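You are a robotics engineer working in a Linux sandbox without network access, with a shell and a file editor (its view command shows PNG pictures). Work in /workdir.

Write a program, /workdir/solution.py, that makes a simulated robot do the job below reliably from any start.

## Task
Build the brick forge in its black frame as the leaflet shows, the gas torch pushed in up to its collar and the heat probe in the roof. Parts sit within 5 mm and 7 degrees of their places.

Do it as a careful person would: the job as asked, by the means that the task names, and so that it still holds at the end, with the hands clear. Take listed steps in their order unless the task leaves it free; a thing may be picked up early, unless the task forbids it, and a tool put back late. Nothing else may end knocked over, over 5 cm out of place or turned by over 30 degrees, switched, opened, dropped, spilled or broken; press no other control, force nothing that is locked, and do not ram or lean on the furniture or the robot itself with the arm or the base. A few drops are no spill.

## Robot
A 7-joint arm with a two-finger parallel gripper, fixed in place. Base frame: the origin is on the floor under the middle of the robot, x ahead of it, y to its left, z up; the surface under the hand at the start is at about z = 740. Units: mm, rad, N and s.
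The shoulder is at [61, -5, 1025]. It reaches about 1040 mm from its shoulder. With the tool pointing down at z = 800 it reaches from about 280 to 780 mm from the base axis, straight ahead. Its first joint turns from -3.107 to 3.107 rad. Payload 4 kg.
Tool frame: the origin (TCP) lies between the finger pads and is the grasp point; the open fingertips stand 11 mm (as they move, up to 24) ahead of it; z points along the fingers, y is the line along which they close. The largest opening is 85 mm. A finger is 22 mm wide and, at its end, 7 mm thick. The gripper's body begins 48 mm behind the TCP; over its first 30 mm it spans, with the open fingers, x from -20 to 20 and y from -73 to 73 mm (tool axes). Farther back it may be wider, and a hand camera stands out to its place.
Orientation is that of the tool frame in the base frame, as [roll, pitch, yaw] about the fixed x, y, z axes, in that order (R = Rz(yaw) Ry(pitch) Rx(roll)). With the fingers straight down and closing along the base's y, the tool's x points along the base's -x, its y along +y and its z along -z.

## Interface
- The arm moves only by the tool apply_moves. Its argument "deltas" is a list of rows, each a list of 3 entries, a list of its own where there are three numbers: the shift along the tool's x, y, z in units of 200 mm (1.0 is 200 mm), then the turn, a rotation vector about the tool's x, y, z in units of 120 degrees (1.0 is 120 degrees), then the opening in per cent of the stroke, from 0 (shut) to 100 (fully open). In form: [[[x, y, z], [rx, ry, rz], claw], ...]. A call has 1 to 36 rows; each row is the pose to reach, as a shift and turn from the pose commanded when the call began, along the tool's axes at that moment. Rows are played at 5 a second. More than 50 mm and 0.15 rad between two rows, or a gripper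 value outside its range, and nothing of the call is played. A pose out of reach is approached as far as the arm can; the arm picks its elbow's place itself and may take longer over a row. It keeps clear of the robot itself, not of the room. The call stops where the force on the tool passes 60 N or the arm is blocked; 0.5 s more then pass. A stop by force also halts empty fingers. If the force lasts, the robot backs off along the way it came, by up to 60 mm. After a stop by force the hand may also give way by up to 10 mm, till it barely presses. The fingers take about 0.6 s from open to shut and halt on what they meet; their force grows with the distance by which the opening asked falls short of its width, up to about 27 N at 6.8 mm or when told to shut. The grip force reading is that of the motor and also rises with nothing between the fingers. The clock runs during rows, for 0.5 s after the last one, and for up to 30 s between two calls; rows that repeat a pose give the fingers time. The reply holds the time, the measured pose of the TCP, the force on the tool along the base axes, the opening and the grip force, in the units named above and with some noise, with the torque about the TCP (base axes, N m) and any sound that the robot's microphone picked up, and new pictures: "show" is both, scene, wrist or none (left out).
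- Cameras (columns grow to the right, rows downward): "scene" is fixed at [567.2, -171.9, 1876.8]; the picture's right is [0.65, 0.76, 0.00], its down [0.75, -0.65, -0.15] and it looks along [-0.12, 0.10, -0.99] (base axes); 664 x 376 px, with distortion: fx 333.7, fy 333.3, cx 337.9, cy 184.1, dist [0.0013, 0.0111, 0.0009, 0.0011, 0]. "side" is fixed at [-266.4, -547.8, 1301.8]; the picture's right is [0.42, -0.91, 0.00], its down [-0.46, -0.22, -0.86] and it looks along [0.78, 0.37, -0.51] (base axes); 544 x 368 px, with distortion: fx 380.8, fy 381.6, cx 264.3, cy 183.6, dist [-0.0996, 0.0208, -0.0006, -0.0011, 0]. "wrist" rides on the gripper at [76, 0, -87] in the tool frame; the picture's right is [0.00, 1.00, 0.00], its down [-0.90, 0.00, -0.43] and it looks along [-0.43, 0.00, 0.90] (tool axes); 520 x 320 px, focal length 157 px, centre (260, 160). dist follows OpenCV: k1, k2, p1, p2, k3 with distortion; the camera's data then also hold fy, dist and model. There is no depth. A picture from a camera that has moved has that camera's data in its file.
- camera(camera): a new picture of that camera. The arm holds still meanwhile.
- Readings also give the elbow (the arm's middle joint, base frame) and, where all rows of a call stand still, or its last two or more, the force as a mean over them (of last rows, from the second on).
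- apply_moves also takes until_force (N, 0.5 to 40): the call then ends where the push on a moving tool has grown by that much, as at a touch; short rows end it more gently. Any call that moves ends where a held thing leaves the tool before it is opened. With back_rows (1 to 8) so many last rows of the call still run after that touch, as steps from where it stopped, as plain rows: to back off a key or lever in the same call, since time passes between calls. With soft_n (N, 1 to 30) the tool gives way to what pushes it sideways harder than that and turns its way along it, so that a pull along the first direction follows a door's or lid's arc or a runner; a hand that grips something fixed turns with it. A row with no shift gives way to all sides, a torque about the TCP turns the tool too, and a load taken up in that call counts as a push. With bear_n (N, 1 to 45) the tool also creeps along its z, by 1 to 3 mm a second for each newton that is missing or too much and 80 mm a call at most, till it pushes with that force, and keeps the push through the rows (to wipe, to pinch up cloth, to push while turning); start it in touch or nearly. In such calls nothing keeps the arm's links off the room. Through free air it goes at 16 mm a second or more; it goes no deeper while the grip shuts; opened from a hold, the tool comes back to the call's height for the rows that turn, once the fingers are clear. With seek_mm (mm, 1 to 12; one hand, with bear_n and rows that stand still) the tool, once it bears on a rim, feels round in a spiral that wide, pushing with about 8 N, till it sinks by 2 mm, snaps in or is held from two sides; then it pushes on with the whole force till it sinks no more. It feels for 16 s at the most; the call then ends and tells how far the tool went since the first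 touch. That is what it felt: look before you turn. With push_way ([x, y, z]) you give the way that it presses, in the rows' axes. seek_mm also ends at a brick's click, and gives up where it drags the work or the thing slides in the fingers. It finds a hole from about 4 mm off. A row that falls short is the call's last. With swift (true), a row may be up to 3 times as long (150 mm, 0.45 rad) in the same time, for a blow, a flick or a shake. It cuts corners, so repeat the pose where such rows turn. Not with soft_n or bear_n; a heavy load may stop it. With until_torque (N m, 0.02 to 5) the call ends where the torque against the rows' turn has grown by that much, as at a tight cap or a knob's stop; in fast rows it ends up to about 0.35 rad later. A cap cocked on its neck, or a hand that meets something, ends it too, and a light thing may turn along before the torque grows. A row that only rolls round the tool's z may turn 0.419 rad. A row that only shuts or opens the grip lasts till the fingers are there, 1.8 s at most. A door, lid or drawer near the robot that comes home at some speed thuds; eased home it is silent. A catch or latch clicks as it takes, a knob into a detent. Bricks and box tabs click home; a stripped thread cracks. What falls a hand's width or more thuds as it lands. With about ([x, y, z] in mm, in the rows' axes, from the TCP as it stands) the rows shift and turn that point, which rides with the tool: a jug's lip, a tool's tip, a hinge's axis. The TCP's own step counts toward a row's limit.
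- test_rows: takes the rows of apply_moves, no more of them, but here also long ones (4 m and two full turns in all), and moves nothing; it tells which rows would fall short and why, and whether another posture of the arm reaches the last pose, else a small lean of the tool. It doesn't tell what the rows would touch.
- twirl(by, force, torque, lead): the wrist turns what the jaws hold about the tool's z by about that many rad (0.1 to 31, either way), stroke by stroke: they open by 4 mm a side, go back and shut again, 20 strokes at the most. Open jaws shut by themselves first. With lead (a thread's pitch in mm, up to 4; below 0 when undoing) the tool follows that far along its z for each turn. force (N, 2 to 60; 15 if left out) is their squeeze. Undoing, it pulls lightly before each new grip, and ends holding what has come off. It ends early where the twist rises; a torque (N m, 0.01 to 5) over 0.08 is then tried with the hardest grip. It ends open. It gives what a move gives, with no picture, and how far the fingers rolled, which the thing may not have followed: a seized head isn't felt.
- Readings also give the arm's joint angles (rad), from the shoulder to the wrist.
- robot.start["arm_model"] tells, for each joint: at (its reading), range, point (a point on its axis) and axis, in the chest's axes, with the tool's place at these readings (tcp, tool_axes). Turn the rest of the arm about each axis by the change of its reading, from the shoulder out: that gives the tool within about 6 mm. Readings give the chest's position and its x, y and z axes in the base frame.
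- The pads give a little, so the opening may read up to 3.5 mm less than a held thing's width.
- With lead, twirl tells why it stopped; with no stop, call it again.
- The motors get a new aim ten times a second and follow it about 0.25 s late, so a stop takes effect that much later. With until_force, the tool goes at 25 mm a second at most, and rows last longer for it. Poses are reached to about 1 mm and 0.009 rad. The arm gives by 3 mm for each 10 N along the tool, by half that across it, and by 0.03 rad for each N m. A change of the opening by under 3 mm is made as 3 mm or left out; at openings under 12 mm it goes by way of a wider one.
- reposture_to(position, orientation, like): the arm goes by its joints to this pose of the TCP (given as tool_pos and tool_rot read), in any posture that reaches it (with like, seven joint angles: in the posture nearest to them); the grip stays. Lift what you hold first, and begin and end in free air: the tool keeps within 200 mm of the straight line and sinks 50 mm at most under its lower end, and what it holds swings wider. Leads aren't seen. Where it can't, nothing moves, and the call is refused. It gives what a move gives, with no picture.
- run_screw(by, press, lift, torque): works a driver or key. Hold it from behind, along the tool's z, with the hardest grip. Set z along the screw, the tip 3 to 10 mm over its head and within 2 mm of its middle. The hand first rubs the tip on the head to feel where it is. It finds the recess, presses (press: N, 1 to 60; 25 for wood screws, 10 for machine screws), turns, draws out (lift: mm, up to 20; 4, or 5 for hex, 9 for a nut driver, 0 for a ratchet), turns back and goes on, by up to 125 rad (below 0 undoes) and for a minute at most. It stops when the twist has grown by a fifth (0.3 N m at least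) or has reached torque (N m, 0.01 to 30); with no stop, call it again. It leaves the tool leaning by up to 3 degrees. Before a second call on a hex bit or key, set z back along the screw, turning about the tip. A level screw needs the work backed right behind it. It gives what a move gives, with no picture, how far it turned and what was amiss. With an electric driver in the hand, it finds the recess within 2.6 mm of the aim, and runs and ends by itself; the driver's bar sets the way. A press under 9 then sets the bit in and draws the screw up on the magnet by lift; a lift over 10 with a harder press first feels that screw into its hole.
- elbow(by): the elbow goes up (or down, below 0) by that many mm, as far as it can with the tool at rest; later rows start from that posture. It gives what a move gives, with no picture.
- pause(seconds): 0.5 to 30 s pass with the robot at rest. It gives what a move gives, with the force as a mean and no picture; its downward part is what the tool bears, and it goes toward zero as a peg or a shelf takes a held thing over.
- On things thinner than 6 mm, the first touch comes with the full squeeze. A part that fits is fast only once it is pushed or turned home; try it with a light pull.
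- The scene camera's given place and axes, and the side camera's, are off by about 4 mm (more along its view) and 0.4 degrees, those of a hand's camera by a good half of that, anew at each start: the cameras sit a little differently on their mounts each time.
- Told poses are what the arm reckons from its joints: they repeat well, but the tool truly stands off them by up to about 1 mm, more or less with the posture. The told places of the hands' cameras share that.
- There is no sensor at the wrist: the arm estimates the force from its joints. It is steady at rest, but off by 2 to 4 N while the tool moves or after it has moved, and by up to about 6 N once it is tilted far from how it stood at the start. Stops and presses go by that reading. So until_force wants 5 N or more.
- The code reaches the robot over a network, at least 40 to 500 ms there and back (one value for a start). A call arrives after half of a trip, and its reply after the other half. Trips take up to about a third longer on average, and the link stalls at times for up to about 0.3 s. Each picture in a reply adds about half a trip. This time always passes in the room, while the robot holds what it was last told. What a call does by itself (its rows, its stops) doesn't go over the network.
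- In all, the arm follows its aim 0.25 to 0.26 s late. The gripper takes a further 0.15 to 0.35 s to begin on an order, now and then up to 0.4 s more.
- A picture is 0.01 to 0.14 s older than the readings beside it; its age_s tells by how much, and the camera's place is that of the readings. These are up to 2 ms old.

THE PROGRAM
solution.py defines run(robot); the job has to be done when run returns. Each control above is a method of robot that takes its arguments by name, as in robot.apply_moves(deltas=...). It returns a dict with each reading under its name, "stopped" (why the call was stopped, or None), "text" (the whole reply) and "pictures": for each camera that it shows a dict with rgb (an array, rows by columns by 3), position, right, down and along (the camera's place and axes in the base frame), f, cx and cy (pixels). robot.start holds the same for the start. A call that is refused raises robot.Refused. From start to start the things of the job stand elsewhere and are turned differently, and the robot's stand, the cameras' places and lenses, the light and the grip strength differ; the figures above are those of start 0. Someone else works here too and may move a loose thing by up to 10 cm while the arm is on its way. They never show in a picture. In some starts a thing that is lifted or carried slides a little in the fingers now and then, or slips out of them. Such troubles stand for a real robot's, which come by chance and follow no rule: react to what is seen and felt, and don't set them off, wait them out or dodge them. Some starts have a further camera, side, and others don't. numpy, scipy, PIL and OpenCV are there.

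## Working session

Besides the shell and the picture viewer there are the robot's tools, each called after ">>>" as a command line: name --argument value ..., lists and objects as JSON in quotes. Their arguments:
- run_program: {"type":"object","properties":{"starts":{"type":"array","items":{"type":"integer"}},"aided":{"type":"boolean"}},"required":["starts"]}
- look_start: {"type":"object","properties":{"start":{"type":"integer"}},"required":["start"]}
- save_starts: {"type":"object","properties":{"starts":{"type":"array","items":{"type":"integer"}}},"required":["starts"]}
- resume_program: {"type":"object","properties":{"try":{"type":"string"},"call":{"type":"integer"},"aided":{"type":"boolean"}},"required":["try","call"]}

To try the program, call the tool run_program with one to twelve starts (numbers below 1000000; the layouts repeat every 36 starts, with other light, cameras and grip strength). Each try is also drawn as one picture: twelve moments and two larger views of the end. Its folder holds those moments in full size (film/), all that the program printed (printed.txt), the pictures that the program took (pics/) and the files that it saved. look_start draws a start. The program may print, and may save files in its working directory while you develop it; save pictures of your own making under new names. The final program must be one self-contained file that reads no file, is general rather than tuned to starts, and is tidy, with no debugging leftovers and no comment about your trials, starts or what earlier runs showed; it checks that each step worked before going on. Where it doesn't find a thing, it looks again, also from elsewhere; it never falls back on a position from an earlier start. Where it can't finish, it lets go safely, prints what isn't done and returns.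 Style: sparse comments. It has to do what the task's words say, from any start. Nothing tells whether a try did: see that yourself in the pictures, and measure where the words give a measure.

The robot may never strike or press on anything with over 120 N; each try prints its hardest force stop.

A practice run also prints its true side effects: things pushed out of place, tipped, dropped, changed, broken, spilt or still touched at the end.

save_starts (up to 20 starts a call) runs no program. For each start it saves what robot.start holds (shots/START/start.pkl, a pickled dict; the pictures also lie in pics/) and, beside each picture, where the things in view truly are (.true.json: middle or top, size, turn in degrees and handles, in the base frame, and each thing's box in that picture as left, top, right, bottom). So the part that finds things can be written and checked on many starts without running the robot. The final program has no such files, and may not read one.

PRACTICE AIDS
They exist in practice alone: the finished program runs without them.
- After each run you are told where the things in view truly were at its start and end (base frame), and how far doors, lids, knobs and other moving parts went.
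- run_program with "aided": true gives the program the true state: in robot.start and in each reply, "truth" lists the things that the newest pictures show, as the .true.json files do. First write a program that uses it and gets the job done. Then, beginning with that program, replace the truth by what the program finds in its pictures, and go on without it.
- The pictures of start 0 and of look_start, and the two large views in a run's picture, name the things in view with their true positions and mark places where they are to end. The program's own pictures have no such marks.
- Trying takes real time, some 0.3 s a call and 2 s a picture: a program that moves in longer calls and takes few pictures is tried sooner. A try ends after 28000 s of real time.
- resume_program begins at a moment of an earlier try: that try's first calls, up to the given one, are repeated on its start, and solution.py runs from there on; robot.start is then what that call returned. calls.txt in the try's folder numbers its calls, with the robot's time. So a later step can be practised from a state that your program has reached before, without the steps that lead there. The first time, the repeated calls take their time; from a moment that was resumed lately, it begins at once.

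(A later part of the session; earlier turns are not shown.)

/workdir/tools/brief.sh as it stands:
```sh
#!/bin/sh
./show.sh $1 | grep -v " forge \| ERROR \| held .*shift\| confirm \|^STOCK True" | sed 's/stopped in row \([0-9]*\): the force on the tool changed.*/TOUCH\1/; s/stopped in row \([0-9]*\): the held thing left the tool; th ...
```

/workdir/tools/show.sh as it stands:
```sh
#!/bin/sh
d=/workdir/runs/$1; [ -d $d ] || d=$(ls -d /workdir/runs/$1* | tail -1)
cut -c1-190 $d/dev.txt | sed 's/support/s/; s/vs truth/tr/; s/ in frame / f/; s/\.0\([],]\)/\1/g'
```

>>> run_program --starts '[178,180,181,183,184,186,187,189,190,193,198,199]' --aided true

```text
start 178: the program ran to its end; ended at 885 s after 459 calls; force stops 0; side effects: none; picture: runs/039_start178/film.png
truly, at the start (base frame, mm): hearth slab middle [512.0, 413.0, 751.0], turned -97.0 degrees; plain wall brick middle [427.0, 595.0, 778.0], turned 86.0 degrees; drilled wall brick middle [618.0, 652.0, 778.0], turned -112.0 degrees; back brick middle [592.0, 508.0, 770.0], turned 159.0 degrees; roof brick middle [299.0, 483.0, 756.0], turned 104.0 degrees; door brick middle [362.0, 173.0, 781.0], turned 78.0 degrees; roof brick middle [545.0, -145.0, 756.0], turned -5.0 degrees; door brick middle [654.0, 0.0, 781.0], turned 35.0 degrees; drilled roof brick middle [631.0, 242.0, 766.0], turned -129.0 degrees; gas torch middle [495.0, -11.0, 763.0], turned -134.0 degrees; heat probe middle [288.0, 171.0, 750.0], turned 1.0 degrees
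truly, at the end (base frame, mm): hearth slab middle [476.0, 260.0, 765.0], turned -90.0 degrees; plain wall brick middle [476.0, 305.0, 798.0], turned -90.0 degrees; drilled wall brick middle [475.0, 215.0, 798.0], turned 90.0 degrees; back brick middle [535.0, 260.0, 806.0], turned -90.0 degrees; roof brick middle [528.0, 261.0, 852.0], turned 90.0 degrees; door brick middle [379.0, 301.0, 795.0], turned 90.0 degrees; roof brick middle [422.0, 260.0, 852.0], turned -90.0 degrees; door brick middle [378.0, 220.0, 795.0], turned 90.0 degrees; drilled roof brick middle [475.0, 261.0, 862.0], turned -90.0 degrees; gas torch middle [475.0, 139.0, 798.0], turned -90.0 degrees; heat probe middle [475.0, 261.0, 868.0], turned -134.0 degrees; leaflet middle [809.0, 240.0, 873.0], turned -90.0 degrees
plain wall: the wall brick has slipped out of the fingers
back roof brick: the fingers met something on their way to the roof brick
the forge is built

start 180: the program ran to its end; ended at 1475 s after 771 calls; force stops 0; side effects: none; picture: runs/039_start180/film.png
truly, at the start (base frame, mm): hearth slab middle [733.0, -150.0, 751.0], turned 93.0 degrees; plain wall brick middle [535.0, -14.0, 778.0], turned -84.0 degrees; drilled wall brick middle [739.0, 125.0, 778.0], turned 141.0 degrees; back brick middle [416.0, -110.0, 770.0], turned 17.0 degrees; roof brick middle [789.0, 25.0, 756.0], turned 55.0 degrees; door brick middle [248.0, -266.0, 781.0], turned 133.0 degrees; roof brick middle [198.0, -391.0, 756.0], turned -123.0 degrees; door brick middle [309.0, -223.0, 781.0], turned -25.0 degrees; drilled roof brick middle [426.0, -471.0, 766.0], turned -108.0 degrees; gas torch middle [389.0, -312.0, 759.0], turned 78.0 degrees; heat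 probe middle [662.0, -235.0, 750.0], turned 154.0 degrees
truly, at the end (base frame, mm): hearth slab middle [556.0, -188.0, 765.0], turned 45.0 degrees; plain wall brick middle [588.0, -156.0, 798.0], turned 45.0 degrees; drilled wall brick middle [525.0, -218.0, 798.0], turned -135.0 degrees; back brick middle [599.0, -229.0, 806.0], turned 45.0 degrees; roof brick middle [593.0, -224.0, 852.0], turned 45.0 degrees; door brick middle [458.0, -147.0, 795.0], turned 45.0 degrees; roof brick middle [519.0, -150.0, 852.0], turned 45.0 degrees; door brick middle [517.0, -90.0, 795.0], turned -135.0 degrees; drilled roof brick middle [555.0, -187.0, 862.0], turned 44.0 degrees; gas torch middle [470.0, -272.0, 798.0], turned -135.0 degrees; heat probe middle [555.0, -187.0, 868.0], turned -21.0 degrees; leaflet middle [748.0, -473.0, 873.0], turned -136.0 degrees
hearth slab: the hearth slab has slipped out of the fingers
front roof brick: the roof brick has slipped out of the fingers
drilled roof brick: the drilled roof brick has slipped out of the fingers
drilled roof brick: the drilled roof brick has slipped out of the fingers
drilled roof brick: the drilled roof brick has slipped out of the fingers
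gas torch: the gas torch has slipped out of the fingers
gas torch: the fingers met something on their way to the gas torch
heat probe: the heat probe has slipped out of the fingers
heat probe: the heat probe has slipped out of the fingers
left door: the door brick has slipped out of the fingers
the forge is built

start 181: the program ran to its end; ended at 857 s after 440 calls; force stops 0; side effects: none; picture: runs/039_start181/film.png
truly, at the start (base frame, mm): hearth slab middle [392.0, 302.0, 751.0], turned -84.0 degrees; plain wall brick middle [676.0, 150.0, 778.0], turned 172.0 degrees; drilled wall brick middle [642.0, 517.0, 778.0], turned 58.0 degrees; back brick middle [365.0, -68.0, 770.0], turned -166.0 degrees; roof brick middle [440.0, 482.0, 756.0], turned 52.0 degrees; door brick middle [338.0, 194.0, 781.0], turned -91.0 degrees; roof brick middle [555.0, -249.0, 756.0], turned 90.0 degrees; door brick middle [452.0, 28.0, 781.0], turned -126.0 degrees; drilled roof brick middle [622.0, -100.0, 766.0], turned -27.0 degrees; gas torch middle [495.0, -165.0, 776.0], turned -90.0 degrees; heat probe middle [689.0, -219.0, 750.0], turned 19.0 degrees
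truly, at the end (base frame, mm): hearth slab middle [525.0, 161.0, 765.0], turned 90.0 degrees; plain wall brick middle [526.0, 206.0, 798.0], turned -90.0 degrees; drilled wall brick middle [526.0, 116.0, 798.0], turned -90.0 degrees; back brick middle [586.0, 160.0, 806.0], turned -90.0 degrees; roof brick middle [578.0, 161.0, 852.0], turned -90.0 degrees; door brick middle [428.0, 202.0, 795.0], turned 90.0 degrees; roof brick middle [472.0, 160.0, 852.0], turned 90.0 degrees; door brick middle [429.0, 121.0, 795.0], turned 90.0 degrees; drilled roof brick middle [526.0, 161.0, 862.0], turned 90.0 degrees; gas torch middle [525.0, 40.0, 798.0], turned -91.0 degrees; heat probe middle [525.0, 162.0, 868.0], turned -59.0 degrees; leaflet middle [829.0, 107.0, 873.0], turned -90.0 degrees
back roof brick: the fingers met something on their way to the roof brick
heat probe: something new lies near the heat probe
the forge is built

start 183: the program ran to its end; ended at 856 s after 431 calls; force stops 0; side effects: none; picture: runs/039_start183/film.png
truly, at the start (base frame, mm): hearth slab middle [554.0, 402.0, 751.0], turned -69.0 degrees; plain wall brick middle [731.0, 499.0, 778.0], turned 26.0 degrees; drilled wall brick middle [608.0, 556.0, 778.0], turned 2.0 degrees; back brick middle [701.0, 350.0, 770.0], turned 132.0 degrees; roof brick middle [468.0, 568.0, 756.0], turned -135.0 degrees; door brick middle [382.0, -68.0, 781.0], turned 143.0 degrees; roof brick middle [486.0, -205.0, 756.0], turned 124.0 degrees; door brick middle [538.0, 140.0, 781.0], turned -92.0 degrees; drilled roof brick middle [616.0, -3.0, 766.0], turned -25.0 degrees; gas torch middle [753.0, 130.0, 759.0], turned 82.0 degrees; heat probe middle [682.0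, 175.0, 750.0], turned 31.0 degrees
truly, at the end (base frame, mm): hearth slab middle [575.0, 261.0, 765.0], turned -90.0 degrees; plain wall brick middle [575.0, 306.0, 798.0], turned -90.0 degrees; drilled wall brick middle [576.0, 215.0, 798.0], turned 90.0 degrees; back brick middle [636.0, 262.0, 806.0], turned -90.0 degrees; roof brick middle [628.0, 261.0, 852.0], turned 90.0 degrees; door brick middle [478.0, 302.0, 795.0], turned -90.0 degrees; roof brick middle [522.0, 261.0, 852.0], turned 90.0 degrees; door brick middle [479.0, 220.0, 795.0], turned 90.0 degrees; drilled roof brick middle [575.0, 261.0, 862.0], turned -90.0 degrees; gas torch middle [576.0, 139.0, 798.0], turned -90.0 degrees; heat probe middle [574.0, 262.0, 868.0], turned 159.0 degrees
right door: the door brick has slipped out of the fingers
the forge is built

start 184: the program ran to its end; ended at 666 s after 331 calls; force stops 0; side effects: none; picture: runs/039_start184/film.png
truly, at the start (base frame, mm): hearth slab middle [681.0, 117.0, 751.0], turned -4.0 degrees; plain wall brick middle [447.0, 470.0, 778.0], turned 65.0 degrees; drilled wall brick middle [521.0, 257.0, 778.0], turned -122.0 degrees; back brick middle [333.0, 132.0, 770.0], turned -55.0 degrees; roof brick middle [358.0, 266.0, 756.0], turned -21.0 degrees; door brick middle [349.0, -168.0, 781.0], turned -48.0 degrees; roof brick middle [384.0, -355.0, 756.0], turned 75.0 degrees; door brick middle [354.0, 26.0, 781.0], turned 148.0 degrees; drilled roof brick middle [676.0, -177.0, 766.0], turned -108.0 degrees; gas torch middle [477.0, -92.0, 761.0], turned 37.0 degrees; heat probe middle [487.0, 167.0, 750.0], turned -96.0 degrees
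truly, at the end (base frame, mm): hearth slab middle [525.0, 60.0, 765.0], turned 90.0 degrees; plain wall brick middle [525.0, 106.0, 798.0], turned 90.0 degrees; drilled wall brick middle [525.0, 16.0, 798.0], turned -90.0 degrees; back brick middle [586.0, 61.0, 806.0], turned 90.0 degrees; roof brick middle [578.0, 61.0, 852.0], turned -90.0 degrees; door brick middle [427.0, 19.0, 795.0], turned 90.0 degrees; roof brick middle [473.0, 61.0, 852.0], turned 90.0 degrees; door brick middle [428.0, 101.0, 795.0], turned -90.0 degrees; drilled roof brick middle [525.0, 61.0, 862.0], turned 90.0 degrees; gas torch middle [525.0, -61.0, 798.0], turned -90.0 degrees; heat probe middle [524.0, 60.0, 868.0], turned -9.0 degrees; leaflet middle [847.0, 83.0, 873.0], turned -94.0 degrees
the forge is built

start 186: the program ran to its end; ended at 1705 s after 903 calls; force stops 0; side effects: door brick on the floor; picture: runs/039_start186/film.png
truly, at the start (base frame, mm): hearth slab middle [214.0, 725.0, 751.0], turned -65.0 degrees; plain wall brick middle [413.0, 575.0, 778.0], turned -13.0 degrees; drilled wall brick middle [304.0, 659.0, 778.0], turned -27.0 degrees; back brick middle [370.0, 189.0, 770.0], turned -37.0 degrees; roof brick middle [216.0, 505.0, 756.0], turned -85.0 degrees; door brick middle [268.0, 357.0, 781.0], turned 92.0 degrees; roof brick middle [667.0, -74.0, 756.0], turned -148.0 degrees; door brick middle [481.0, 59.0, 781.0], turned 1.0 degrees; drilled roof brick middle [605.0, 419.0, 766.0], turned 119.0 degrees; gas torch middle [679.0, 92.0, 776.0], turned -45.0 degrees; heat probe middle [504.0, 164.0, 750.0], turned -71.0 degrees
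truly, at the end (base frame, mm): hearth slab middle [471.0, 344.0, 765.0], turned -45.0 degrees; plain wall brick middle [438.0, 376.0, 798.0], turned -45.0 degrees; drilled wall brick middle [502.0, 312.0, 798.0], turned -45.0 degrees; back brick middle [513.0, 386.0, 806.0], turned -45.0 degrees; roof brick middle [507.0, 381.0, 852.0], turned 135.0 degrees; door brick middle [-221.0, 197.0, 41.0], turned 87.0 degrees; roof brick middle [433.0, 306.0, 852.0], turned -45.0 degrees; door brick middle [405.0, 269.0, 785.0], turned 45.0 degrees; drilled roof brick middle [470.0, 343.0, 862.0], turned -46.0 degrees; gas torch middle [556.0, 258.0, 798.0], turned -45.0 degrees; heat probe middle [469.0, 344.0, 868.0], turned 13.0 degrees
drilled wall: the wall brick has slipped out of the fingers
gas torch: the gas torch has slipped out of the fingers
left door: the door brick has slipped out of the fingers
left door: the door brick has slipped out of the fingers
left door: the door brick has slipped out of the fingers
left door: the left door is not in sight
left door: the left door cannot be reached
left door: the left door cannot be reached
left door: the left door cannot be reached
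left door: the left door cannot be reached
left door: the left door cannot be reached
left door: the left door cannot be reached
left door: the left door cannot be reached
stopped: the left door could not be placed
not done: left door, right door

start 187: the program ran to its end; ended at 659 s after 377 calls; force stops 0; side effects: none; picture: runs/039_start187/film.png
truly, at the start (base frame, mm): hearth slab middle [441.0, 545.0, 751.0], turned -92.0 degrees; plain wall brick middle [230.0, 430.0, 778.0], turned 125.0 degrees; drilled wall brick middle [318.0, 712.0, 778.0], turned -155.0 degrees; back brick middle [287.0, 366.0, 770.0], turned 151.0 degrees; roof brick middle [156.0, 591.0, 756.0], turned 40.0 degrees; door brick middle [407.0, 148.0, 781.0], turned 97.0 degrees; roof brick middle [582.0, 30.0, 756.0], turned -10.0 degrees; door brick middle [732.0, 30.0, 781.0], turned -132.0 degrees; drilled roof brick middle [762.0, 134.0, 766.0], turned 107.0 degrees; gas torch middle [302.0, 263.0, 759.0], turned 133.0 degrees; heat probe middle [514.0, 133.0, 750.0], turned -48.0 degrees
truly, at the end (base frame, mm): hearth slab middle [470.0, 344.0, 765.0], turned -45.0 degrees; plain wall brick middle [438.0, 375.0, 798.0], turned 135.0 degrees; drilled wall brick middle [503.0, 311.0, 798.0], turned -45.0 degrees; back brick middle [512.0, 387.0, 806.0], turned 135.0 degrees; roof brick middle [433.0, 306.0, 852.0], turned -45.0 degrees; door brick middle [373.0, 304.0, 795.0], turned 135.0 degrees; roof brick middle [507.0, 381.0, 852.0], turned 135.0 degrees; door brick middle [430.0, 247.0, 795.0], turned -45.0 degrees; drilled roof brick middle [471.0, 343.0, 862.0], turned -45.0 degrees; gas torch middle [556.0, 257.0, 798.0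], turned -45.0 degrees; heat probe middle [471.0, 342.0, 868.0], turned -31.0 degrees; leaflet middle [678.0, 578.0, 873.0], turned -46.0 degrees
hearth slab: the hearth slab has slipped out of the fingers
the forge is built

start 189: the program ran to its end; ended at 686 s after 367 calls; force stops 0; side effects: none; picture: runs/039_start189/film.png
truly, at the start (base frame, mm): hearth slab middle [602.0, 383.0, 751.0], turned -92.0 degrees; plain wall brick middle [645.0, 496.0, 778.0], turned -114.0 degrees; drilled wall brick middle [594.0, 620.0, 778.0], turned -67.0 degrees; back brick middle [713.0, 225.0, 770.0], turned -163.0 degrees; roof brick middle [404.0, 422.0, 756.0], turned -82.0 degrees; door brick middle [405.0, 46.0, 781.0], turned 93.0 degrees; roof brick middle [423.0, -190.0, 756.0], turned 44.0 degrees; door brick middle [478.0, 330.0, 781.0], turned 153.0 degrees; drilled roof brick middle [728.0, 146.0, 766.0], turned -175.0 degrees; gas torch middle [548.0, 26.0, 759.0], turned -4.0 degrees; heat probe middle [498.0, 82.0, 750.0], turned 19.0 degrees
truly, at the end (base frame, mm): hearth slab middle [576.0, 210.0, 765.0], turned 90.0 degrees; plain wall brick middle [576.0, 256.0, 798.0], turned 90.0 degrees; drilled wall brick middle [575.0, 165.0, 798.0], turned 90.0 degrees; back brick middle [636.0, 211.0, 806.0], turned 90.0 degrees; roof brick middle [628.0, 210.0, 852.0], turned 90.0 degrees; door brick middle [479.0, 169.0, 795.0], turned -90.0 degrees; roof brick middle [522.0, 211.0, 852.0], turned -90.0 degrees; door brick middle [479.0, 250.0, 795.0], turned -90.0 degrees; drilled roof brick middle [575.0, 210.0, 862.0], turned -90.0 degrees; gas torch middle [574.0, 89.0, 798.0], turned -90.0 degrees; heat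 probe middle [576.0, 209.0, 868.0], turned -35.0 degrees
the forge is built

start 190: the program ran to its end; ended at 630 s after 339 calls; force stops 0; side effects: none; picture: runs/039_start190/film.png
truly, at the start (base frame, mm): hearth slab middle [405.0, 267.0, 751.0], turned 98.0 degrees; plain wall brick middle [595.0, 257.0, 778.0], turned -57.0 degrees; drilled wall brick middle [524.0, 388.0, 778.0], turned 78.0 degrees; back brick middle [628.0, 155.0, 770.0], turned 4.0 degrees; roof brick middle [359.0, 499.0, 756.0], turned -56.0 degrees; door brick middle [287.0, 114.0, 781.0], turned -163.0 degrees; roof brick middle [350.0, -344.0, 756.0], turned 31.0 degrees; door brick middle [284.0, -175.0, 781.0], turned -144.0 degrees; drilled roof brick middle [537.0, -317.0, 766.0], turned 111.0 degrees; gas torch middle [392.0, -31.0, 759.0], turned 135.0 degrees; heat probe middle [464.0, -210.0, 754.0], turned -80.0 degrees
truly, at the end (base frame, mm): hearth slab middle [476.0, 111.0, 765.0], turned 90.0 degrees; plain wall brick middle [476.0, 156.0, 798.0], turned -90.0 degrees; drilled wall brick middle [476.0, 67.0, 798.0], turned 90.0 degrees; back brick middle [536.0, 110.0, 806.0], turned -90.0 degrees; roof brick middle [528.0, 111.0, 852.0], turned -90.0 degrees; door brick middle [378.0, 151.0, 795.0], turned -90.0 degrees; roof brick middle [423.0, 110.0, 852.0], turned -90.0 degrees; door brick middle [379.0, 69.0, 795.0], turned 90.0 degrees; drilled roof brick middle [476.0, 110.0, 862.0], turned 90.0 degrees; gas torch middle [475.0, -10.0, 798.0], turned -90.0 degrees; heat probe middle [477.0, 110.0, 868.0], turned 35.0 degrees; leaflet middle [792.0, 26.0, 873.0], turned -87.0 degrees
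the forge is built

start 193: the program ran to its end; ended at 1054 s after 538 calls; force stops 0; side effects: none; picture: runs/039_start193/film.png
truly, at the start (base frame, mm): hearth slab middle [625.0, 111.0, 751.0], turned 167.0 degrees; plain wall brick middle [333.0, 204.0, 778.0], turned 24.0 degrees; drilled wall brick middle [476.0, 453.0, 778.0], turned 128.0 degrees; back brick middle [477.0, 172.0, 770.0], turned -96.0 degrees; roof brick middle [323.0, 410.0, 756.0], turned 34.0 degrees; door brick middle [301.0, 89.0, 781.0], turned 15.0 degrees; roof brick middle [322.0, -345.0, 756.0], turned -1.0 degrees; door brick middle [323.0, -194.0, 781.0], turned -2.0 degrees; drilled roof brick middle [571.0, -360.0, 766.0], turned -124.0 degrees; gas torch middle [499.0, -85.0, 759.0], turned -169.0 degrees; heat probe middle [618.0, -245.0, 750.0], turned 102.0 degrees
truly, at the end (base frame, mm): hearth slab middle [476.0, 11.0, 765.0], turned -90.0 degrees; plain wall brick middle [475.0, 55.0, 798.0], turned 90.0 degrees; drilled wall brick middle [476.0, -33.0, 798.0], turned 90.0 degrees; back brick middle [536.0, 13.0, 806.0], turned -90.0 degrees; roof brick middle [422.0, 11.0, 852.0], turned 90.0 degrees; door brick middle [379.0, 51.0, 795.0], turned 90.0 degrees; roof brick middle [528.0, 11.0, 852.0], turned -90.0 degrees; door brick middle [379.0, -30.0, 795.0], turned -90.0 degrees; drilled roof brick middle [475.0, 10.0, 862.0], turned -90.0 degrees; gas torch middle [476.0, -111.0, 798.0], turned -90.0 degrees; heat probe middle [475.0, 11.0, 868.0], turned -123.0 degrees; leaflet middle [809.0, -53.0, 873.0], turned -88.0 degrees
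gas torch: the gas torch has slipped out of the fingers
the drilled roof brick is out of its place
gas torch: something new lies near the drilled roof brick
heat probe: the heat probe is not where it was
the forge is built

start 198: the program ran to its end; ended at 1140 s after 523 calls; force stops 0; side effects: none; picture: runs/039_start198/film.png
truly, at the start (base frame, mm): hearth slab middle [696.0, -337.0, 751.0], turned -38.0 degrees; plain wall brick middle [676.0, -98.0, 778.0], turned 38.0 degrees; drilled wall brick middle [850.0, -29.0, 778.0], turned 170.0 degrees; back brick middle [359.0, -187.0, 770.0], turned 72.0 degrees; roof brick middle [695.0, 45.0, 756.0], turned -47.0 degrees; door brick middle [460.0, -87.0, 781.0], turned 72.0 degrees; roof brick middle [378.0, -269.0, 756.0], turned 45.0 degrees; door brick middle [288.0, -325.0, 781.0], turned -67.0 degrees; drilled roof brick middle [560.0, -464.0, 766.0], turned -134.0 degrees; gas torch middle [339.0, -431.0, 776.0], turned -135.0 degrees; heat probe middle [415.0, -514.0, 750.0], turned 106.0 degrees
truly, at the end (base frame, mm): hearth slab middle [590.0, -223.0, 765.0], turned 45.0 degrees; plain wall brick middle [622.0, -191.0, 798.0], turned 45.0 degrees; drilled wall brick middle [559.0, -255.0, 798.0], turned -135.0 degrees; back brick middle [634.0, -266.0, 806.0], turned 45.0 degrees; roof brick middle [554.0, -186.0, 852.0], turned -135.0 degrees; door brick middle [551.0, -126.0, 795.0], turned -135.0 degrees; roof brick middle [628.0, -260.0, 852.0], turned -135.0 degrees; door brick middle [493.0, -184.0, 795.0], turned 45.0 degrees; drilled roof brick middle [591.0, -223.0, 862.0], turned -135.0 degrees; gas torch middle [505.0, -309.0, 798.0], turned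 -135.0 degrees; heat probe middle [591.0, -224.0, 868.0], turned 11.0 degrees
drilled wall: the wall brick has slipped out of the fingers
drilled wall: the wall brick is not where it was
gas torch: the gas torch has slipped out of the fingers
the forge is built

start 199: the program ran to its end; ended at 689 s after 382 calls; force stops 0; side effects: none; picture: runs/039_start199/film.png
truly, at the start (base frame, mm): hearth slab middle [580.0, 288.0, 751.0], turned -80.0 degrees; plain wall brick middle [440.0, 268.0, 778.0], turned 20.0 degrees; drilled wall brick middle [767.0, 508.0, 778.0], turned -18.0 degrees; back brick middle [779.0, 124.0, 770.0], turned -112.0 degrees; roof brick middle [527.0, 427.0, 756.0], turned -6.0 degrees; door brick middle [749.0, 282.0, 781.0], turned -64.0 degrees; roof brick middle [760.0, -86.0, 756.0], turned -137.0 degrees; door brick middle [440.0, 92.0, 781.0], turned 37.0 degrees; drilled roof brick middle [480.0, -23.0, 766.0], turned -2.0 degrees; gas torch middle [500.0, -242.0, 759.0], turned -79.0 degrees; heat probe middle [595.0, 70.0, 753.0], turned 71.0 degrees
truly, at the end (base frame, mm): hearth slab middle [626.0, 161.0, 765.0], turned -90.0 degrees; plain wall brick middle [625.0, 206.0, 798.0], turned 90.0 degrees; drilled wall brick middle [626.0, 117.0, 798.0], turned -90.0 degrees; back brick middle [686.0, 161.0, 806.0], turned 90.0 degrees; roof brick middle [572.0, 161.0, 852.0], turned 90.0 degrees; door brick middle [528.0, 120.0, 795.0], turned -90.0 degrees; roof brick middle [678.0, 160.0, 852.0], turned 90.0 degrees; door brick middle [528.0, 202.0, 795.0], turned 90.0 degrees; drilled roof brick middle [625.0, 160.0, 862.0], turned 90.0 degrees; gas torch middle [626.0, 40.0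, 798.0], turned -90.0 degrees; heat probe middle [626.0, 161.0, 868.0], turned -143.0 degrees
drilled wall: something new lies near the wall brick
the forge is built
```

```bash
cd /workdir; ls; wc -l src/*.py; tools/brief.sh 039_start186 | head -150
```

```text
build.sh
pics
runs
shots
solution.py
src
start0
tools
   173 src/a_geom.py
   172 src/b_models.py
   220 src/c_vision.py
    64 src/d_kin.py
   386 src/e_detect.py
    79 src/f_arm.py
   480 src/g_plan.py
   439 src/h_job.py
  2013 totaltools/brief.sh: line 2: ./show.sh: No such file or directory
```

```bash
cd /workdir/tools; ./show.sh 039_start186 | cut -c1-220 | head -220
```

```text
  ANYWHERE heat probe ('[503,164,750]', '[-0.13,0,0.99]', np.float64(0.93), 'tr [-0.6,-0.1,0.4] tilt 82')
  ANYWHERE gas torch ('[677,92,776]', '[0.03,0,1]', np.float64(0.85), 'tr [-2.1,-0.2,0.4] tilt 0')
STOCK True 11 ['leafl', 'probe', 'torch', 'clutt', 'clutt'] holes [0.72,0.5] [0.04,0.55] crown [[0.07,0.88],[1.81,1.94]]
FRAME [469.2,342.7,740] 44.95 moved [0.2,0.3,-0] mount [-2.4,-1.7,-1.1,-1,2,-0.6]
STOCK True 11 ['leafl', 'probe', 'torch', 'clutt', 'clutt'] holes [0.72,1] [0.05,1.37] crown [[0.08,1.35],[3.16,3.21]]
MOVE hearth slab -> hearth slab cost 2.2 width 55.0 open 81 G [2,0,21] z [0.11,0.05,-0.99] real 112
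  #8 confirm hearth slab [212.5,723.8,751] moved [-0.4,-0.4,-0] s 0.77 colour 0.95 tr [-1.5,-1.2,-0] tilt 0
  #9 held hearth slab shift [0.2,0.1,-1.9] turn [-0,13,2] s 0.85 tr [-0.7,-1.3,-2] tilt 0 f[87.3,451.2,9.1]
  #10 held hearth slab shift [0.1,0.4,0.3] turn [-0,-3,-4] s 0.86 tr [-1.9,-0.3,-1.2] tilt 0 f[82.2,447.7,108.8]
  #11 held hearth slab shift [0,-0.2,-0.6] turn [0,1,2] s 0.93 tr [-1.4,-1.5,-1.5] tilt 1 f[-4.1,-0.4,72.5]
  #11 forge [-0.23,0.13,-0.04] 0.8
  #12 held hearth slab shift [-0.1,0.1,0.2] turn [-0,2,1] s 0.89 tr [-2.1,-1.2,-2] tilt 0 f[-0,0.2,24.1]
  #12 ERROR hearth slab mean [-0,0.2,-0.9] max [0.1,0.2,1.4] tr [-2.1,-1.2,-2] tilt 0
  #13 ERROR hearth slab mean [-0.1,-0.4,-0.7] max [0.2,0.5,1.1] tr [-1.8,-1.7,-0.7] tilt 0
  #13 ERROR hearth slab mean [-0.1,-0.4,-0.7] max [0.2,0.5,1.1] tr [-1.8,-1.7,-0.7] tilt 0
MOVE wall brick -> plain wall cost 0.4 width 32.0 open 58 G [0,0,33] z [-0,-0,-1] real 171
  #14 confirm wall brick [412.4,574.8,778] moved [-0.1,0.1,-0] s 0.84 colour 0.98 tr [-0.6,-0.2,-0] tilt 0
  #15 held wall brick shift [-0.2,0.6,-0] turn [1,3,-2] s 0.83 tr [-0.6,0.2,-0.1] tilt 0 f[123.7,205.1,37.9]
  #16 held wall brick shift [-0.1,0.2,-0] turn [0,1,-1] s 0.87 tr [-0.7,0.3,-0.6] tilt 0 f[124.4,204.6,137.5]
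  #17 held wall brick shift [0.6,-0.2,-0.1] turn [-0,-9,-0] s 0.80 tr [-0.6,-0,0.4] tilt 0 f[-3.8,28.2,93.5]
  #17 forge [0.04,-0.05,-0.03] 0.9
  #18 held wall brick shift [0.2,-0.3,-2] turn [-1,5,-3] s 0.90 tr [-0.3,-0.8,-2.2] tilt 0 f[0.9,45.1,55.9]
  #18 ERROR plain wall mean [0.9,0.6,-1.6] max [1,0.9,1.8] tr [-0.3,-0.8,-2.2] tilt 0
  #19 ERROR plain wall mean [0.3,0.8,-0.1] max [0.6,0.9,0.6] tr [-0.8,-1.1,-0.7] tilt 0
  #19 ERROR plain wall mean [0.3,0.8,-0.1] max [0.6,0.9,0.6] tr [-0.8,-1.1,-0.7] tilt 0
MOVE wall brick -> drilled wall cost 0.4 width 32.0 open 58 G [0,0,33] z [0,-0,-1] real 217
  #20 confirm wall brick [303.7,658.7,778] moved [0.2,-0.5,-0] s 0.93 colour 0.98 tr [-0.3,-0.3,0] tilt 0
  #21 held wall brick shift [0.2,1.1,0.1] turn [2,-6,3] s 0.89 tr [-0.9,-0.1,0.1] tilt 0 f[106.5,340.9,38.1]
   t150 play 8 jaws 0/0.0  off [1.1,2,-27.4] [4,0,3] F [1,0,-1] stopped in row 6: the held thing left the tool; the commande 
TROUBLE the wall brick has slipped out of the fingers
STOCK True 9 ['leafl', 'probe', 'torch', 'clutt', 'clutt', 'clutt'] holes [0.43,0.82] crown [[0.05,0.88],[2.48,2.34]]
MOVE wall brick -> drilled wall cost 0.4 width 32.0 open 58 G [0,0,33] z [0,-0,-1] real 286
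  #30 confirm wall brick [308.3,662.2,778] moved [-0.1,-0.6,-0] s 0.94 colour 0.98 tr [-0.7,-0.8,-0] tilt 0
  #31 held wall brick shift [-0,0.7,0.1] turn [2,2,2] s 0.93 tr [-1.2,-0.6,0.1] tilt 0 f[112.4,340,38.2]
  #32 held wall brick shift [0.1,0.1,0.1] turn [0,-3,-1] s 0.91 tr [-0.6,-0.8,0.4] tilt 0 f[106.3,337.4,138.4]
  #33 held wall brick shift [-0.1,-0.1,0.3] turn [-0,4,-1] s 0.89 tr [-1.2,-0.6,0.3] tilt 0 f[-3.9,-29,93.4]
  #33 forge [0.18,0.35,0.05] -0.2
  #34 held wall brick shift [-0.1,0.1,0.1] turn [0,1,-0] s 0.92 tr [-0.9,-0.7,0.7] tilt 0 f[0.9,-45.9,58.7]
  #34 ERROR drilled wall mean [0.9,-1.4,1.2] max [1,1.6,1.4] tr [-0.9,-0.7,0.7] tilt 0
  #35 ERROR drilled wall mean [0.7,-1.1,0.3] max [0.9,1.2,0.6] tr [-1.3,-0.7,-0.2] tilt 0
  #35 ERROR drilled wall mean [0.7,-1.1,0.3] max [0.9,1.2,0.6] tr [-1.3,-0.7,-0.2] tilt 0
MOVE back brick -> back brick cost 0.4 width 32.0 open 58 G [0,0,25] z [-0,0,-1] real 348
  #36 confirm back brick [369,188.5,769.8] moved [0.1,-0.1,-0] s 0.92 colour 0.90 tr [-1,-0.5,-0.2] tilt 0
  #37 held back brick shift [-0,0.3,-0.5] turn [-1,-1,1] s 0.91 tr [-1.3,0.2,-0.8] tilt 0 f[-180.4,-38.5,29.2]
  #38 held back brick shift [-0.1,0.2,0.4] turn [0,0,0] s 0.90 tr [-0.8,-0.2,-0.2] tilt 0 f[-180.3,-37.8,129.9]
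  #39 held back brick shift [-0.2,-0.1,-0.1] turn [-2,5,-1] s 0.92 tr [-1.1,-0.5,-0.7] tilt 0 f[54,0.3,133.3]
  #39 forge [0.24,-0.3,0.01] -0.1
  #40 held back brick shift [0,0.1,0.2] turn [0,1,-1] s 0.70 tr [-1,-0.4,-0.4] tilt 0 f[60.3,-0.1,65.6]
  #40 ERROR back brick mean [0.3,-0.1,-0.1] max [0.4,0.2,0.2] tr [-1,-0.4,-0.4] tilt 0
  #41 ERROR back brick mean [0.5,-0.1,-0.1] max [0.6,0.3,0.2] tr [-0.8,-0.3,-0.4] tilt 0
  #41 ERROR back brick mean [0.5,-0.1,-0.1] max [0.6,0.3,0.2] tr [-0.8,-0.3,-0.4] tilt 0
MOVE roof brick -> back roof brick cost 0.6 width 48.0 open 74 G [0,0,17] z [-0,0,-1] real 397
  #42 confirm roof brick [215.9,502.6,756] moved [0.1,-1.8,-0] s 0.88 colour 0.98 tr [-0.1,-2.4,-0] tilt 0
  #43 held roof brick shift [-1.4,0.8,-0] turn [0,0,-2] s 0.87 tr [-1.1,-0.1,-0] tilt 0 f[-66,293.7,16]
  #44 held roof brick shift [0.1,0.1,-0.3] turn [0,-3,0] s 0.93 tr [-1.1,-0,-0.6] tilt 0 f[-65.9,293.7,115.4]
  #45 held roof brick shift [0.4,-0.7,0.3] turn [-0,2,-1] s 0.86 tr [-0.4,0.6,-0.1] tilt 0 f[47.3,0.2,137.9]
  #45 forge [0.12,0.17,0.01] 0.3
  #46 held roof brick shift [0.3,-0.3,-0.3] turn [-0,2,1] s 0.85 tr [-0.2,-0.3,-0.1] tilt 0 f[53.1,-0.1,111.9]
  #46 ERROR back roof brick mean [1.1,-0.1,0.4] max [1.2,0.2,0.6] tr [-0.2,-0.3,-0.1] tilt 0
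  #47 ERROR back roof brick mean [1.1,-0.1,0.1] max [1.1,0.2,0.5] tr [-0.2,-0.3,-0.4] tilt 0
  #47 ERROR back roof brick mean [1.1,-0.1,0.1] max [1.1,0.2,0.5] tr [-0.2,-0.3,-0.4] tilt 0
MOVE roof brick -> front roof brick cost 0.4 width 48.0 open 74 G [0,0,9] z [-0,0,-1] real 447
  #48 confirm roof brick [666.3,-74.3,756] moved [0.4,-0.3,0] s 0.95 colour 0.83 tr [-0.7,-0.3,0] tilt 0
  #49 held roof brick shift [0,-0.2,-0.4] turn [-0,-2,3] s 0.92 tr [-0.6,-0.4,-0.4] tilt 0 f[-156.3,-434.6,15.6]
  #50 held roof brick shift [-0.2,0.1,0.4] turn [0,-2,3] s 0.92 tr [-0.6,-0.3,-0.2] tilt 0 f[-156.2,-434.5,115.8]
  #51 held roof brick shift [1.3,0.2,-6.3] turn [0,-4,-5] s 0.89 tr [-0.5,-0.1,-0.3] tilt 0 f[-48.1,1.1,130.7]
  #51 forge [0.17,0.11,0.08] -1.4
  #52 held roof brick shift [-0.1,-0.4,-0.2] turn [-0,2,-2] s 0.83 tr [-1.4,-0.5,-0.4] tilt 0 f[-53.4,-0.1,111.5]
  #52 ERROR front roof brick mean [-1.4,-0.1,0] max [1.6,0.2,0.2] tr [-1.4,-0.5,-0.4] tilt 0
  #53 ERROR front roof brick mean [-1.1,0,-0.1] max [1.2,0,0.1] tr [-1.3,-0.1,-0.5] tilt 0
  #53 ERROR front roof brick mean [-1.1,0,-0.1] max [1.2,0,0.1] tr [-1.3,-0.1,-0.5] tilt 0
MOVE drilled roof brick -> drilled roof brick cost 0.9 width 52.0 open 64 G [0,-2,33] z [0.06,-0.11,-0.99] real 501
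  #54 confirm drilled roof brick [604.3,419.2,766] moved [-0.4,-0,-0] s 0.95 colour 0.94 tr [-0.7,0.2,-0] tilt 0
  #55 held drilled roof brick shift [0.4,0.7,0.5] turn [-0,-8,-1] s 0.95 tr [-0.6,-0.5,0.5] tilt 0 f[148,-41.6,26.5]
  #56 held drilled roof brick shift [-0.1,0.1,-0.4] turn [0,1,-0] s 0.94 tr [-0.6,-0.3,0.3] tilt 0 f[148.1,-41.4,126.3]
  #57 held drilled roof brick shift [0.5,-0.5,-0] turn [1,6,1] s 0.88 tr [-0.8,-0.3,0.7] tilt 0 f[-0.6,1,163.6]
  #57 forge [-0.07,-0.15,0] 0.6
  #58 held drilled roof brick shift [0.1,-0.2,0.2] turn [0,-2,-0] s 0.93 tr [-0.4,0.3,0.5] tilt 0 f[0.2,-0.2,122.4]
  #58 ERROR drilled roof brick mean [0.2,-0.2,0.9] max [0.5,0.4,1.2] tr [-0.4,0.3,0.5] tilt 0
  #59 ERROR drilled roof brick mean [0.1,0.7,0.2] max [0.5,0.9,0.4] tr [-1.1,0.9,-0.3] tilt 0
  #59 ERROR drilled roof brick mean [0.1,0.7,0.2] max [0.5,0.9,0.4] tr [-1.1,0.9,-0.3] tilt 0
MOVE gas torch -> aside cost 0.4 width 21 open 47 G [10,0,11] z [-0.02,0.02,-1] real 573
  #60 confirm gas torch [677.8,92.3,776] moved [1,0.5,-0.4] s 0.90 colour 0.90 tr [-1.2,0.3,-0] tilt 0
  #61 held gas torch shift [0.5,-0,0.2] turn [-0,-8,-1] s 0.85 tr [-1.5,0.6,0.3] tilt 0 f[-30,-324.4,36.2]
  #62 held gas torch shift [0.1,0,-0.1] turn [0,-5,0] s 0.87 tr [-1.2,0.7,1] tilt 0 f[-30.5,-323.8,121.9]
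  #63 held gas torch shift [-1.7,0.2,-6.8] turn [-0,24,1] s 0.77 tr [-0.5,-0.1,-1.9] tilt 1 f[-152.9,-376.6,112]
MOVE gas torch -> gas torch cost 0.1 width 21 open 47 G [29,0,11] z [0.06,-0.07,-1] real 633
  #64 confirm gas torch [629.2,-32.6,758.7] moved [0.6,-0.3,-0] s 0.89 colour 0.89 tr [-0.8,0.4,-0.3] tilt 2
  #65 held gas torch shift [0.7,0.4,-0.2] turn [0,-26,-0] s 0.81 tr [-0.9,-0.4,0.2] tilt 2 f[-153.3,-379.3,19.1]
  #66 held gas torch shift [-0.3,-0,-0.3] turn [-0,1,-1] s 0.84 tr [-1.1,-0.6,0.1] tilt 2 f[-153,-378.6,120]
  #67 held gas torch shift [0.8,-0.3,-0.3] turn [-0,68,-2] s 0.72 tr [-0.7,-0.1,0.7] tilt 5 f[0.4,-157.9,79.6]
  #67 forge [-0.3,0.07,0.01] -0.8
   t481 play 4 jaws 0/20.8 [9] off [25.5,-26,3.3] [-1,-2,2] F [-2,1,-1] stopped in row 3: the force on the tool changed by as much a 
  #68 held gas torch shift [-1.1,-0.1,-0.9] turn [-0,79,2] s 0.82 tr [-1.9,0.1,1.6] tilt 6 f[0.1,-156.9,58.5]
  #68 ERROR gas torch mean [-0.6,-35.4,0.5] max [0.8,35.7,7.8] tr [-1.9,0.1,1.6] tilt 6
  #69 held gas torch shift [-0.2,0.1,-0.4] turn [0,4,-1] s 0.80 tr [-1.7,0.7,0.7] tilt 6 f[0.7,-159.5,78.6]
  #69 forge [-0.02,-0.18,-0.02] 0.4
   t500 play 11 jaws 0/0.0  off [-0.2,0,-0.3] [-2,2,-3] F [0,1,1] stopped in row 11: the held thing left the tool; the command ['heard: thud']
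TROUBLE the gas torch has slipped out of the fingers
PLACED 0.72 0.76 0.87 0.00 0.93 0.89 0.80
  ANYWHERE gas torch
STOCK False 3 ['leafl', 'probe', 'torch', 'clutt', 'clutt', 'clutt', 'clutt'] holes crown
  ANYWHERE gas torch ('[326,447,759]', '[-0.03,-0,1]', np.float64(0.84), 'tr [-0.7,-0.1,-0.3] tilt 25')
STOCK True 4 ['leafl', 'probe', 'torch', 'clutt', 'clutt'] holes crown
MOVE gas torch -> gas torch cost 0.1 width 21 open 47 G [29,0,11] z [0.09,-0.02,-1] real 842
  #83 confirm gas torch [326.1,446.7,758.7] moved [-0.2,-0.2,0] s 0.79 colour 0.87 tr [-0.9,-0.3,-0.3] tilt 25
  #84 held gas torch shift [0.3,0.1,-0.2] turn [-0,-22,-0] s 0.85 tr [-0.8,-0.8,0.1] tilt 23 f[-28.2,174.2,19.1]
  #85 held gas torch shift [-0.1,0.1,-0.1] turn [-0,7,-1] s 0.87 tr [0.2,-0.6,0.1] tilt 23 f[-28,174.3,120]
  #86 held gas torch shift [1.5,-0.1,0.3] turn [-0,-9,-1] s 0.78 tr [-1.5,0.2,1.2] tilt 23 f[0.5,-158.4,83.1]
  #86 forge [-0.11,-0.03,0] 0.1
  #87 held gas torch shift [-0.1,0,-0.5] turn [-0,-5,-1] s 0.78 tr [-1.2,0.3,0.5] tilt 23 f[0.8,-120.4,58.5]
  #87 ERROR gas torch mean [0.1,1.2,0.5] max [0.4,1.2,1.3] tr [-1.2,0.3,0.5] tilt 23
  #88 ERROR gas torch mean [0.1,0.8,0.2] max [0.2,0.8,0.6] tr [-0.9,0,0.2] tilt 22
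  #88 ERROR gas torch mean [0.1,0.8,0.2] max [0.2,0.8,0.6] tr [-0.9,0,0.2] tilt 22
MOVE heat probe -> aside cost 0.0 width 28 open 54 G [-37,-0,15] z [-0.01,-0.01,-1] real 917
  #89 confirm heat probe [503.8,164.4,750.4] moved [0.4,0.5,-0] s 0.83 colour 0.95 tr [-0.2,0.4,0.4] tilt 82
  #90 held heat probe shift [0,0.5,-0.2] turn [-0,4,1] s 0.90 tr [-0.5,-0.2,0.1] tilt 82 f[-101.6,-150.2,10]
  #91 held heat probe shift [0.1,-0.1,-0.1] turn [0,-1,-2] s 0.89 tr [-1,-0.4,-0.5] tilt 82 f[-102.1,-150.1,110.4]
  #92 held heat probe shift [-0,0.1,-0.3] turn [0,6,-1] s 0.90 tr [-0.5,0.2,-1] tilt 82 f[-98.6,270.1,110.9]
MOVE heat probe -> heat probe cost 0.8 width 28 open 54 G [-46,-0,14] z [0.44,0.23,-0.87] real 952
  #93 confirm heat probe [208.9,463.3,750.4] moved [0.3,-0.8,-0] s 0.92 colour 0.95 tr [-1.1,0.3,0.4] tilt 82
  #94 held heat probe shift [0.1,0.4,-0.1] turn [-0,-4,-0] s 0.94 tr [-1.1,-0.8,0.4] tilt 82 f[-99,269.1,10.3]
  #95 held heat probe shift [0.4,0.2,-0.4] turn [0,-2,-0] s 0.94 tr [-1.5,-0.1,-0.1] tilt 82 f[-98.8,269.9,110.8]
  #96 held heat probe shift [-0.3,-0.2,-0.2] turn [1,1,-1] s 0.85 tr [-0.1,-0.2,0.1] tilt 0 f[0.4,0.8,204.1]
  #96 forge [0.3,-0.08,0.03] 0.1
  #97 held heat probe shift [-0,0,0] turn [-0,5,0] s 0.63 tr [-0.8,-0.7,-0.7] tilt 0 f[-0,0.4,128.2]
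  #97 ERROR heat probe mean [-0.1,-0.3,0.2] max [0.2,0.5,0.2] tr [-0.8,-0.7,-0.7] tilt 0
  #98 ERROR heat probe mean [0.1,-0.3,0.1] max [0.1,0.3,0.1] tr [0.3,-0.5,0.1] tilt 0
  #98 ERROR heat probe mean [0.1,-0.3,0.1] max [0.1,0.3,0.1] tr [0.3,-0.5,0.1] tilt 0
MOVE door brick -> left door cost 1.0 width 40.0 open 66 G [-7,0,43] z [-0.12,-0,-0.99] real 1002
  #99 confirm door brick [267.1,356.1,781] moved [0.4,-0.4,-0] s 0.90 colour 0.98 tr [-0.9,-0.9,-0] tilt 0
  #100 held door brick shift [-0.2,0.2,-0] turn [-2,1,0] s 0.91 tr [-1,-0.5,-0] tilt 0 f[-134.3,152,40.9]
  #101 held door brick shift [0,-0.1,0.3] turn [0,-3,-0] s 0.83 tr [-0.8,-0.4,0.4] tilt 0 f[-134.1,151.9,141.3]
   t750 play 9 jaws 0/29.2  off [-0.1,0.4,0.5] [-5,2,6] F [-0,1,-0] stopped in row 9: the held thing left the tool; the commande ['heard: thud']
TROUBLE the door brick has slipped out of the fingers
PLACED 0.65 0.63 0.69 0.00 0.92 0.90 0.85 0.78 0.71
STOCK True 2 ['leafl', 'probe', 'torch', 'clutt', 'clutt'] holes crown
MOVE door brick -> aside cost 1.5 width 40.0 open 66 G [-15,0,9] z [0.49,-0.52,-0.7] real 1078
  #110 confirm door brick [290.7,249,756] moved [1.6,-0.6,-0] s 0.95 colour 0.93 tr [0.7,-1,0] tilt 90
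  #111 held door brick shift [0.9,0.4,0.8] turn [2,-11,2] s 0.54 tr [0.2,-1.2,1] tilt 90 f[-193.4,60,17]
  #112 held door brick shift [-1.4,0.2,-1.3] turn [0,-10,1] s 0.71 tr [-0.2,-0.8,-0.9] tilt 90 f[-193.4,60.7,115]
   t835 play 9 jaws 0/0.0  off [-3.2,-58.6,-19.4] [193,-209,439] F [1,-3,2] stopped in row 6: the held thing left the tool; the commande ['heard: thud']
TROUBLE the door brick has slipped out of the fingers
PLACED 0.71 0.60 0.59 0.00 0.86 0.87 0.85 0.72 0.79
  ANYWHERE door brick
STOCK False 1 ['leafl', 'probe', 'torch', 'clutt', 'clutt'] holes crown
  ANYWHERE door brick
STOCK False 1 ['leafl', 'probe', 'torch', 'clutt', 'clutt'] holes crown
MOVE door brick -> left door cost 1.0 width 40.0 open 66 G [7,0,43] z [0,-0.12,-0.99] real 1189
  #126 confirm door brick [480,59,781] moved [0.1,-0.4,-0] s 0.86 colour 0.98 tr [-1,-0,-0] tilt 0
  #127 held door brick shift [0,-0,0.6] turn [0,-0,0] s 0.91 tr [-0.8,0.2,0.6] tilt 0 f[-193.1,-208.3,41.5]
  #128 held door brick shift [-0,-0.3,-0.4] turn [1,-1,-0] s 0.89 tr [-0.5,-0.3,0.5] tilt 0 f[-193.2,-207.4,141.5]
   t950 play 11 jaws 0/0.0  off [0.1,0.2,-0.4] [-0,2,-5] F [1,2,-0] stopped in row 11: the held thing left the tool; the command ['heard: thud']
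TROUBLE the door brick has slipped out of the fingers
PLACED 0.42 0.55 0.56 0.00 0.93 0.86 0.92 0.79 0.77
  ANYWHERE door brick
STOCK False 0 ['leafl', 'probe', 'torch', 'clutt', 'clutt'] holes crown
  ANYWHERE door brick
STOCK False 0 ['leafl', 'probe', 'torch', 'clutt', 'clutt'] holes crown
TROUBLE the left door is not in sight
  ANYWHERE door brick ('[404,269,786]', '[-0.05,-1,0.01]', np.float64(0.88), 'tr [-1,0.1,0.6] tilt 90')
  ANYWHERE door brick
STOCK False 1 ['leafl', 'probe', 'torch', 'clutt', 'clutt'] holes crown
  ANYWHERE door brick
STOCK False 1 ['leafl', 'probe', 'torch', 'clutt', 'clutt'] holes crown
TROUBLE the left door cannot be reached
  ANYWHERE door brick
STOCK False 1 ['leafl', 'probe', 'torch', 'clutt', 'clutt'] holes crown
  ANYWHERE door brick
STOCK False 1 ['leafl', 'probe', 'torch', 'clutt', 'clutt'] holes crown
TROUBLE the left door cannot be reached
  ANYWHERE door brick
STOCK False 1 ['leafl', 'probe', 'torch', 'clutt', 'clutt'] holes crown
  ANYWHERE door brick
STOCK False 1 ['leafl', 'probe', 'torch', 'clutt', 'clutt'] holes crown
TROUBLE the left door cannot be reached
  ANYWHERE door brick
STOCK False 1 ['leafl', 'probe', 'torch', 'clutt', 'clutt'] holes crown
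  ANYWHERE door brick
STOCK False 1 ['leafl', 'probe', 'torch', 'clutt', 'clutt'] holes crown
TROUBLE the left door cannot be reached
  ANYWHERE door brick
STOCK False 1 ['leafl', 'probe', 'torch', 'clutt', 'clutt'] holes crown
  ANYWHERE door brick
STOCK False 1 ['leafl', 'probe', 'torch', 'clutt', 'clutt'] holes crown
TROUBLE the left door cannot be reached
  ANYWHERE door brick
STOCK False 1 ['leafl', 'probe', 'torch', 'clutt', 'clutt'] holes crown
  ANYWHERE door brick
STOCK False 1 ['leafl', 'probe', 'torch', 'clutt', 'clutt'] holes crown
TROUBLE the left door cannot be reached
  ANYWHERE door brick
STOCK False 1 ['leafl', 'probe', 'torch', 'clutt', 'clutt'] holes crown
  ANYWHERE door brick
STOCK False 1 ['leafl', 'probe', 'torch', 'clutt', 'clutt'] holes crown
TROUBLE the left door cannot be reached
TROUBLE the left door could not be placed
END real 1954
```

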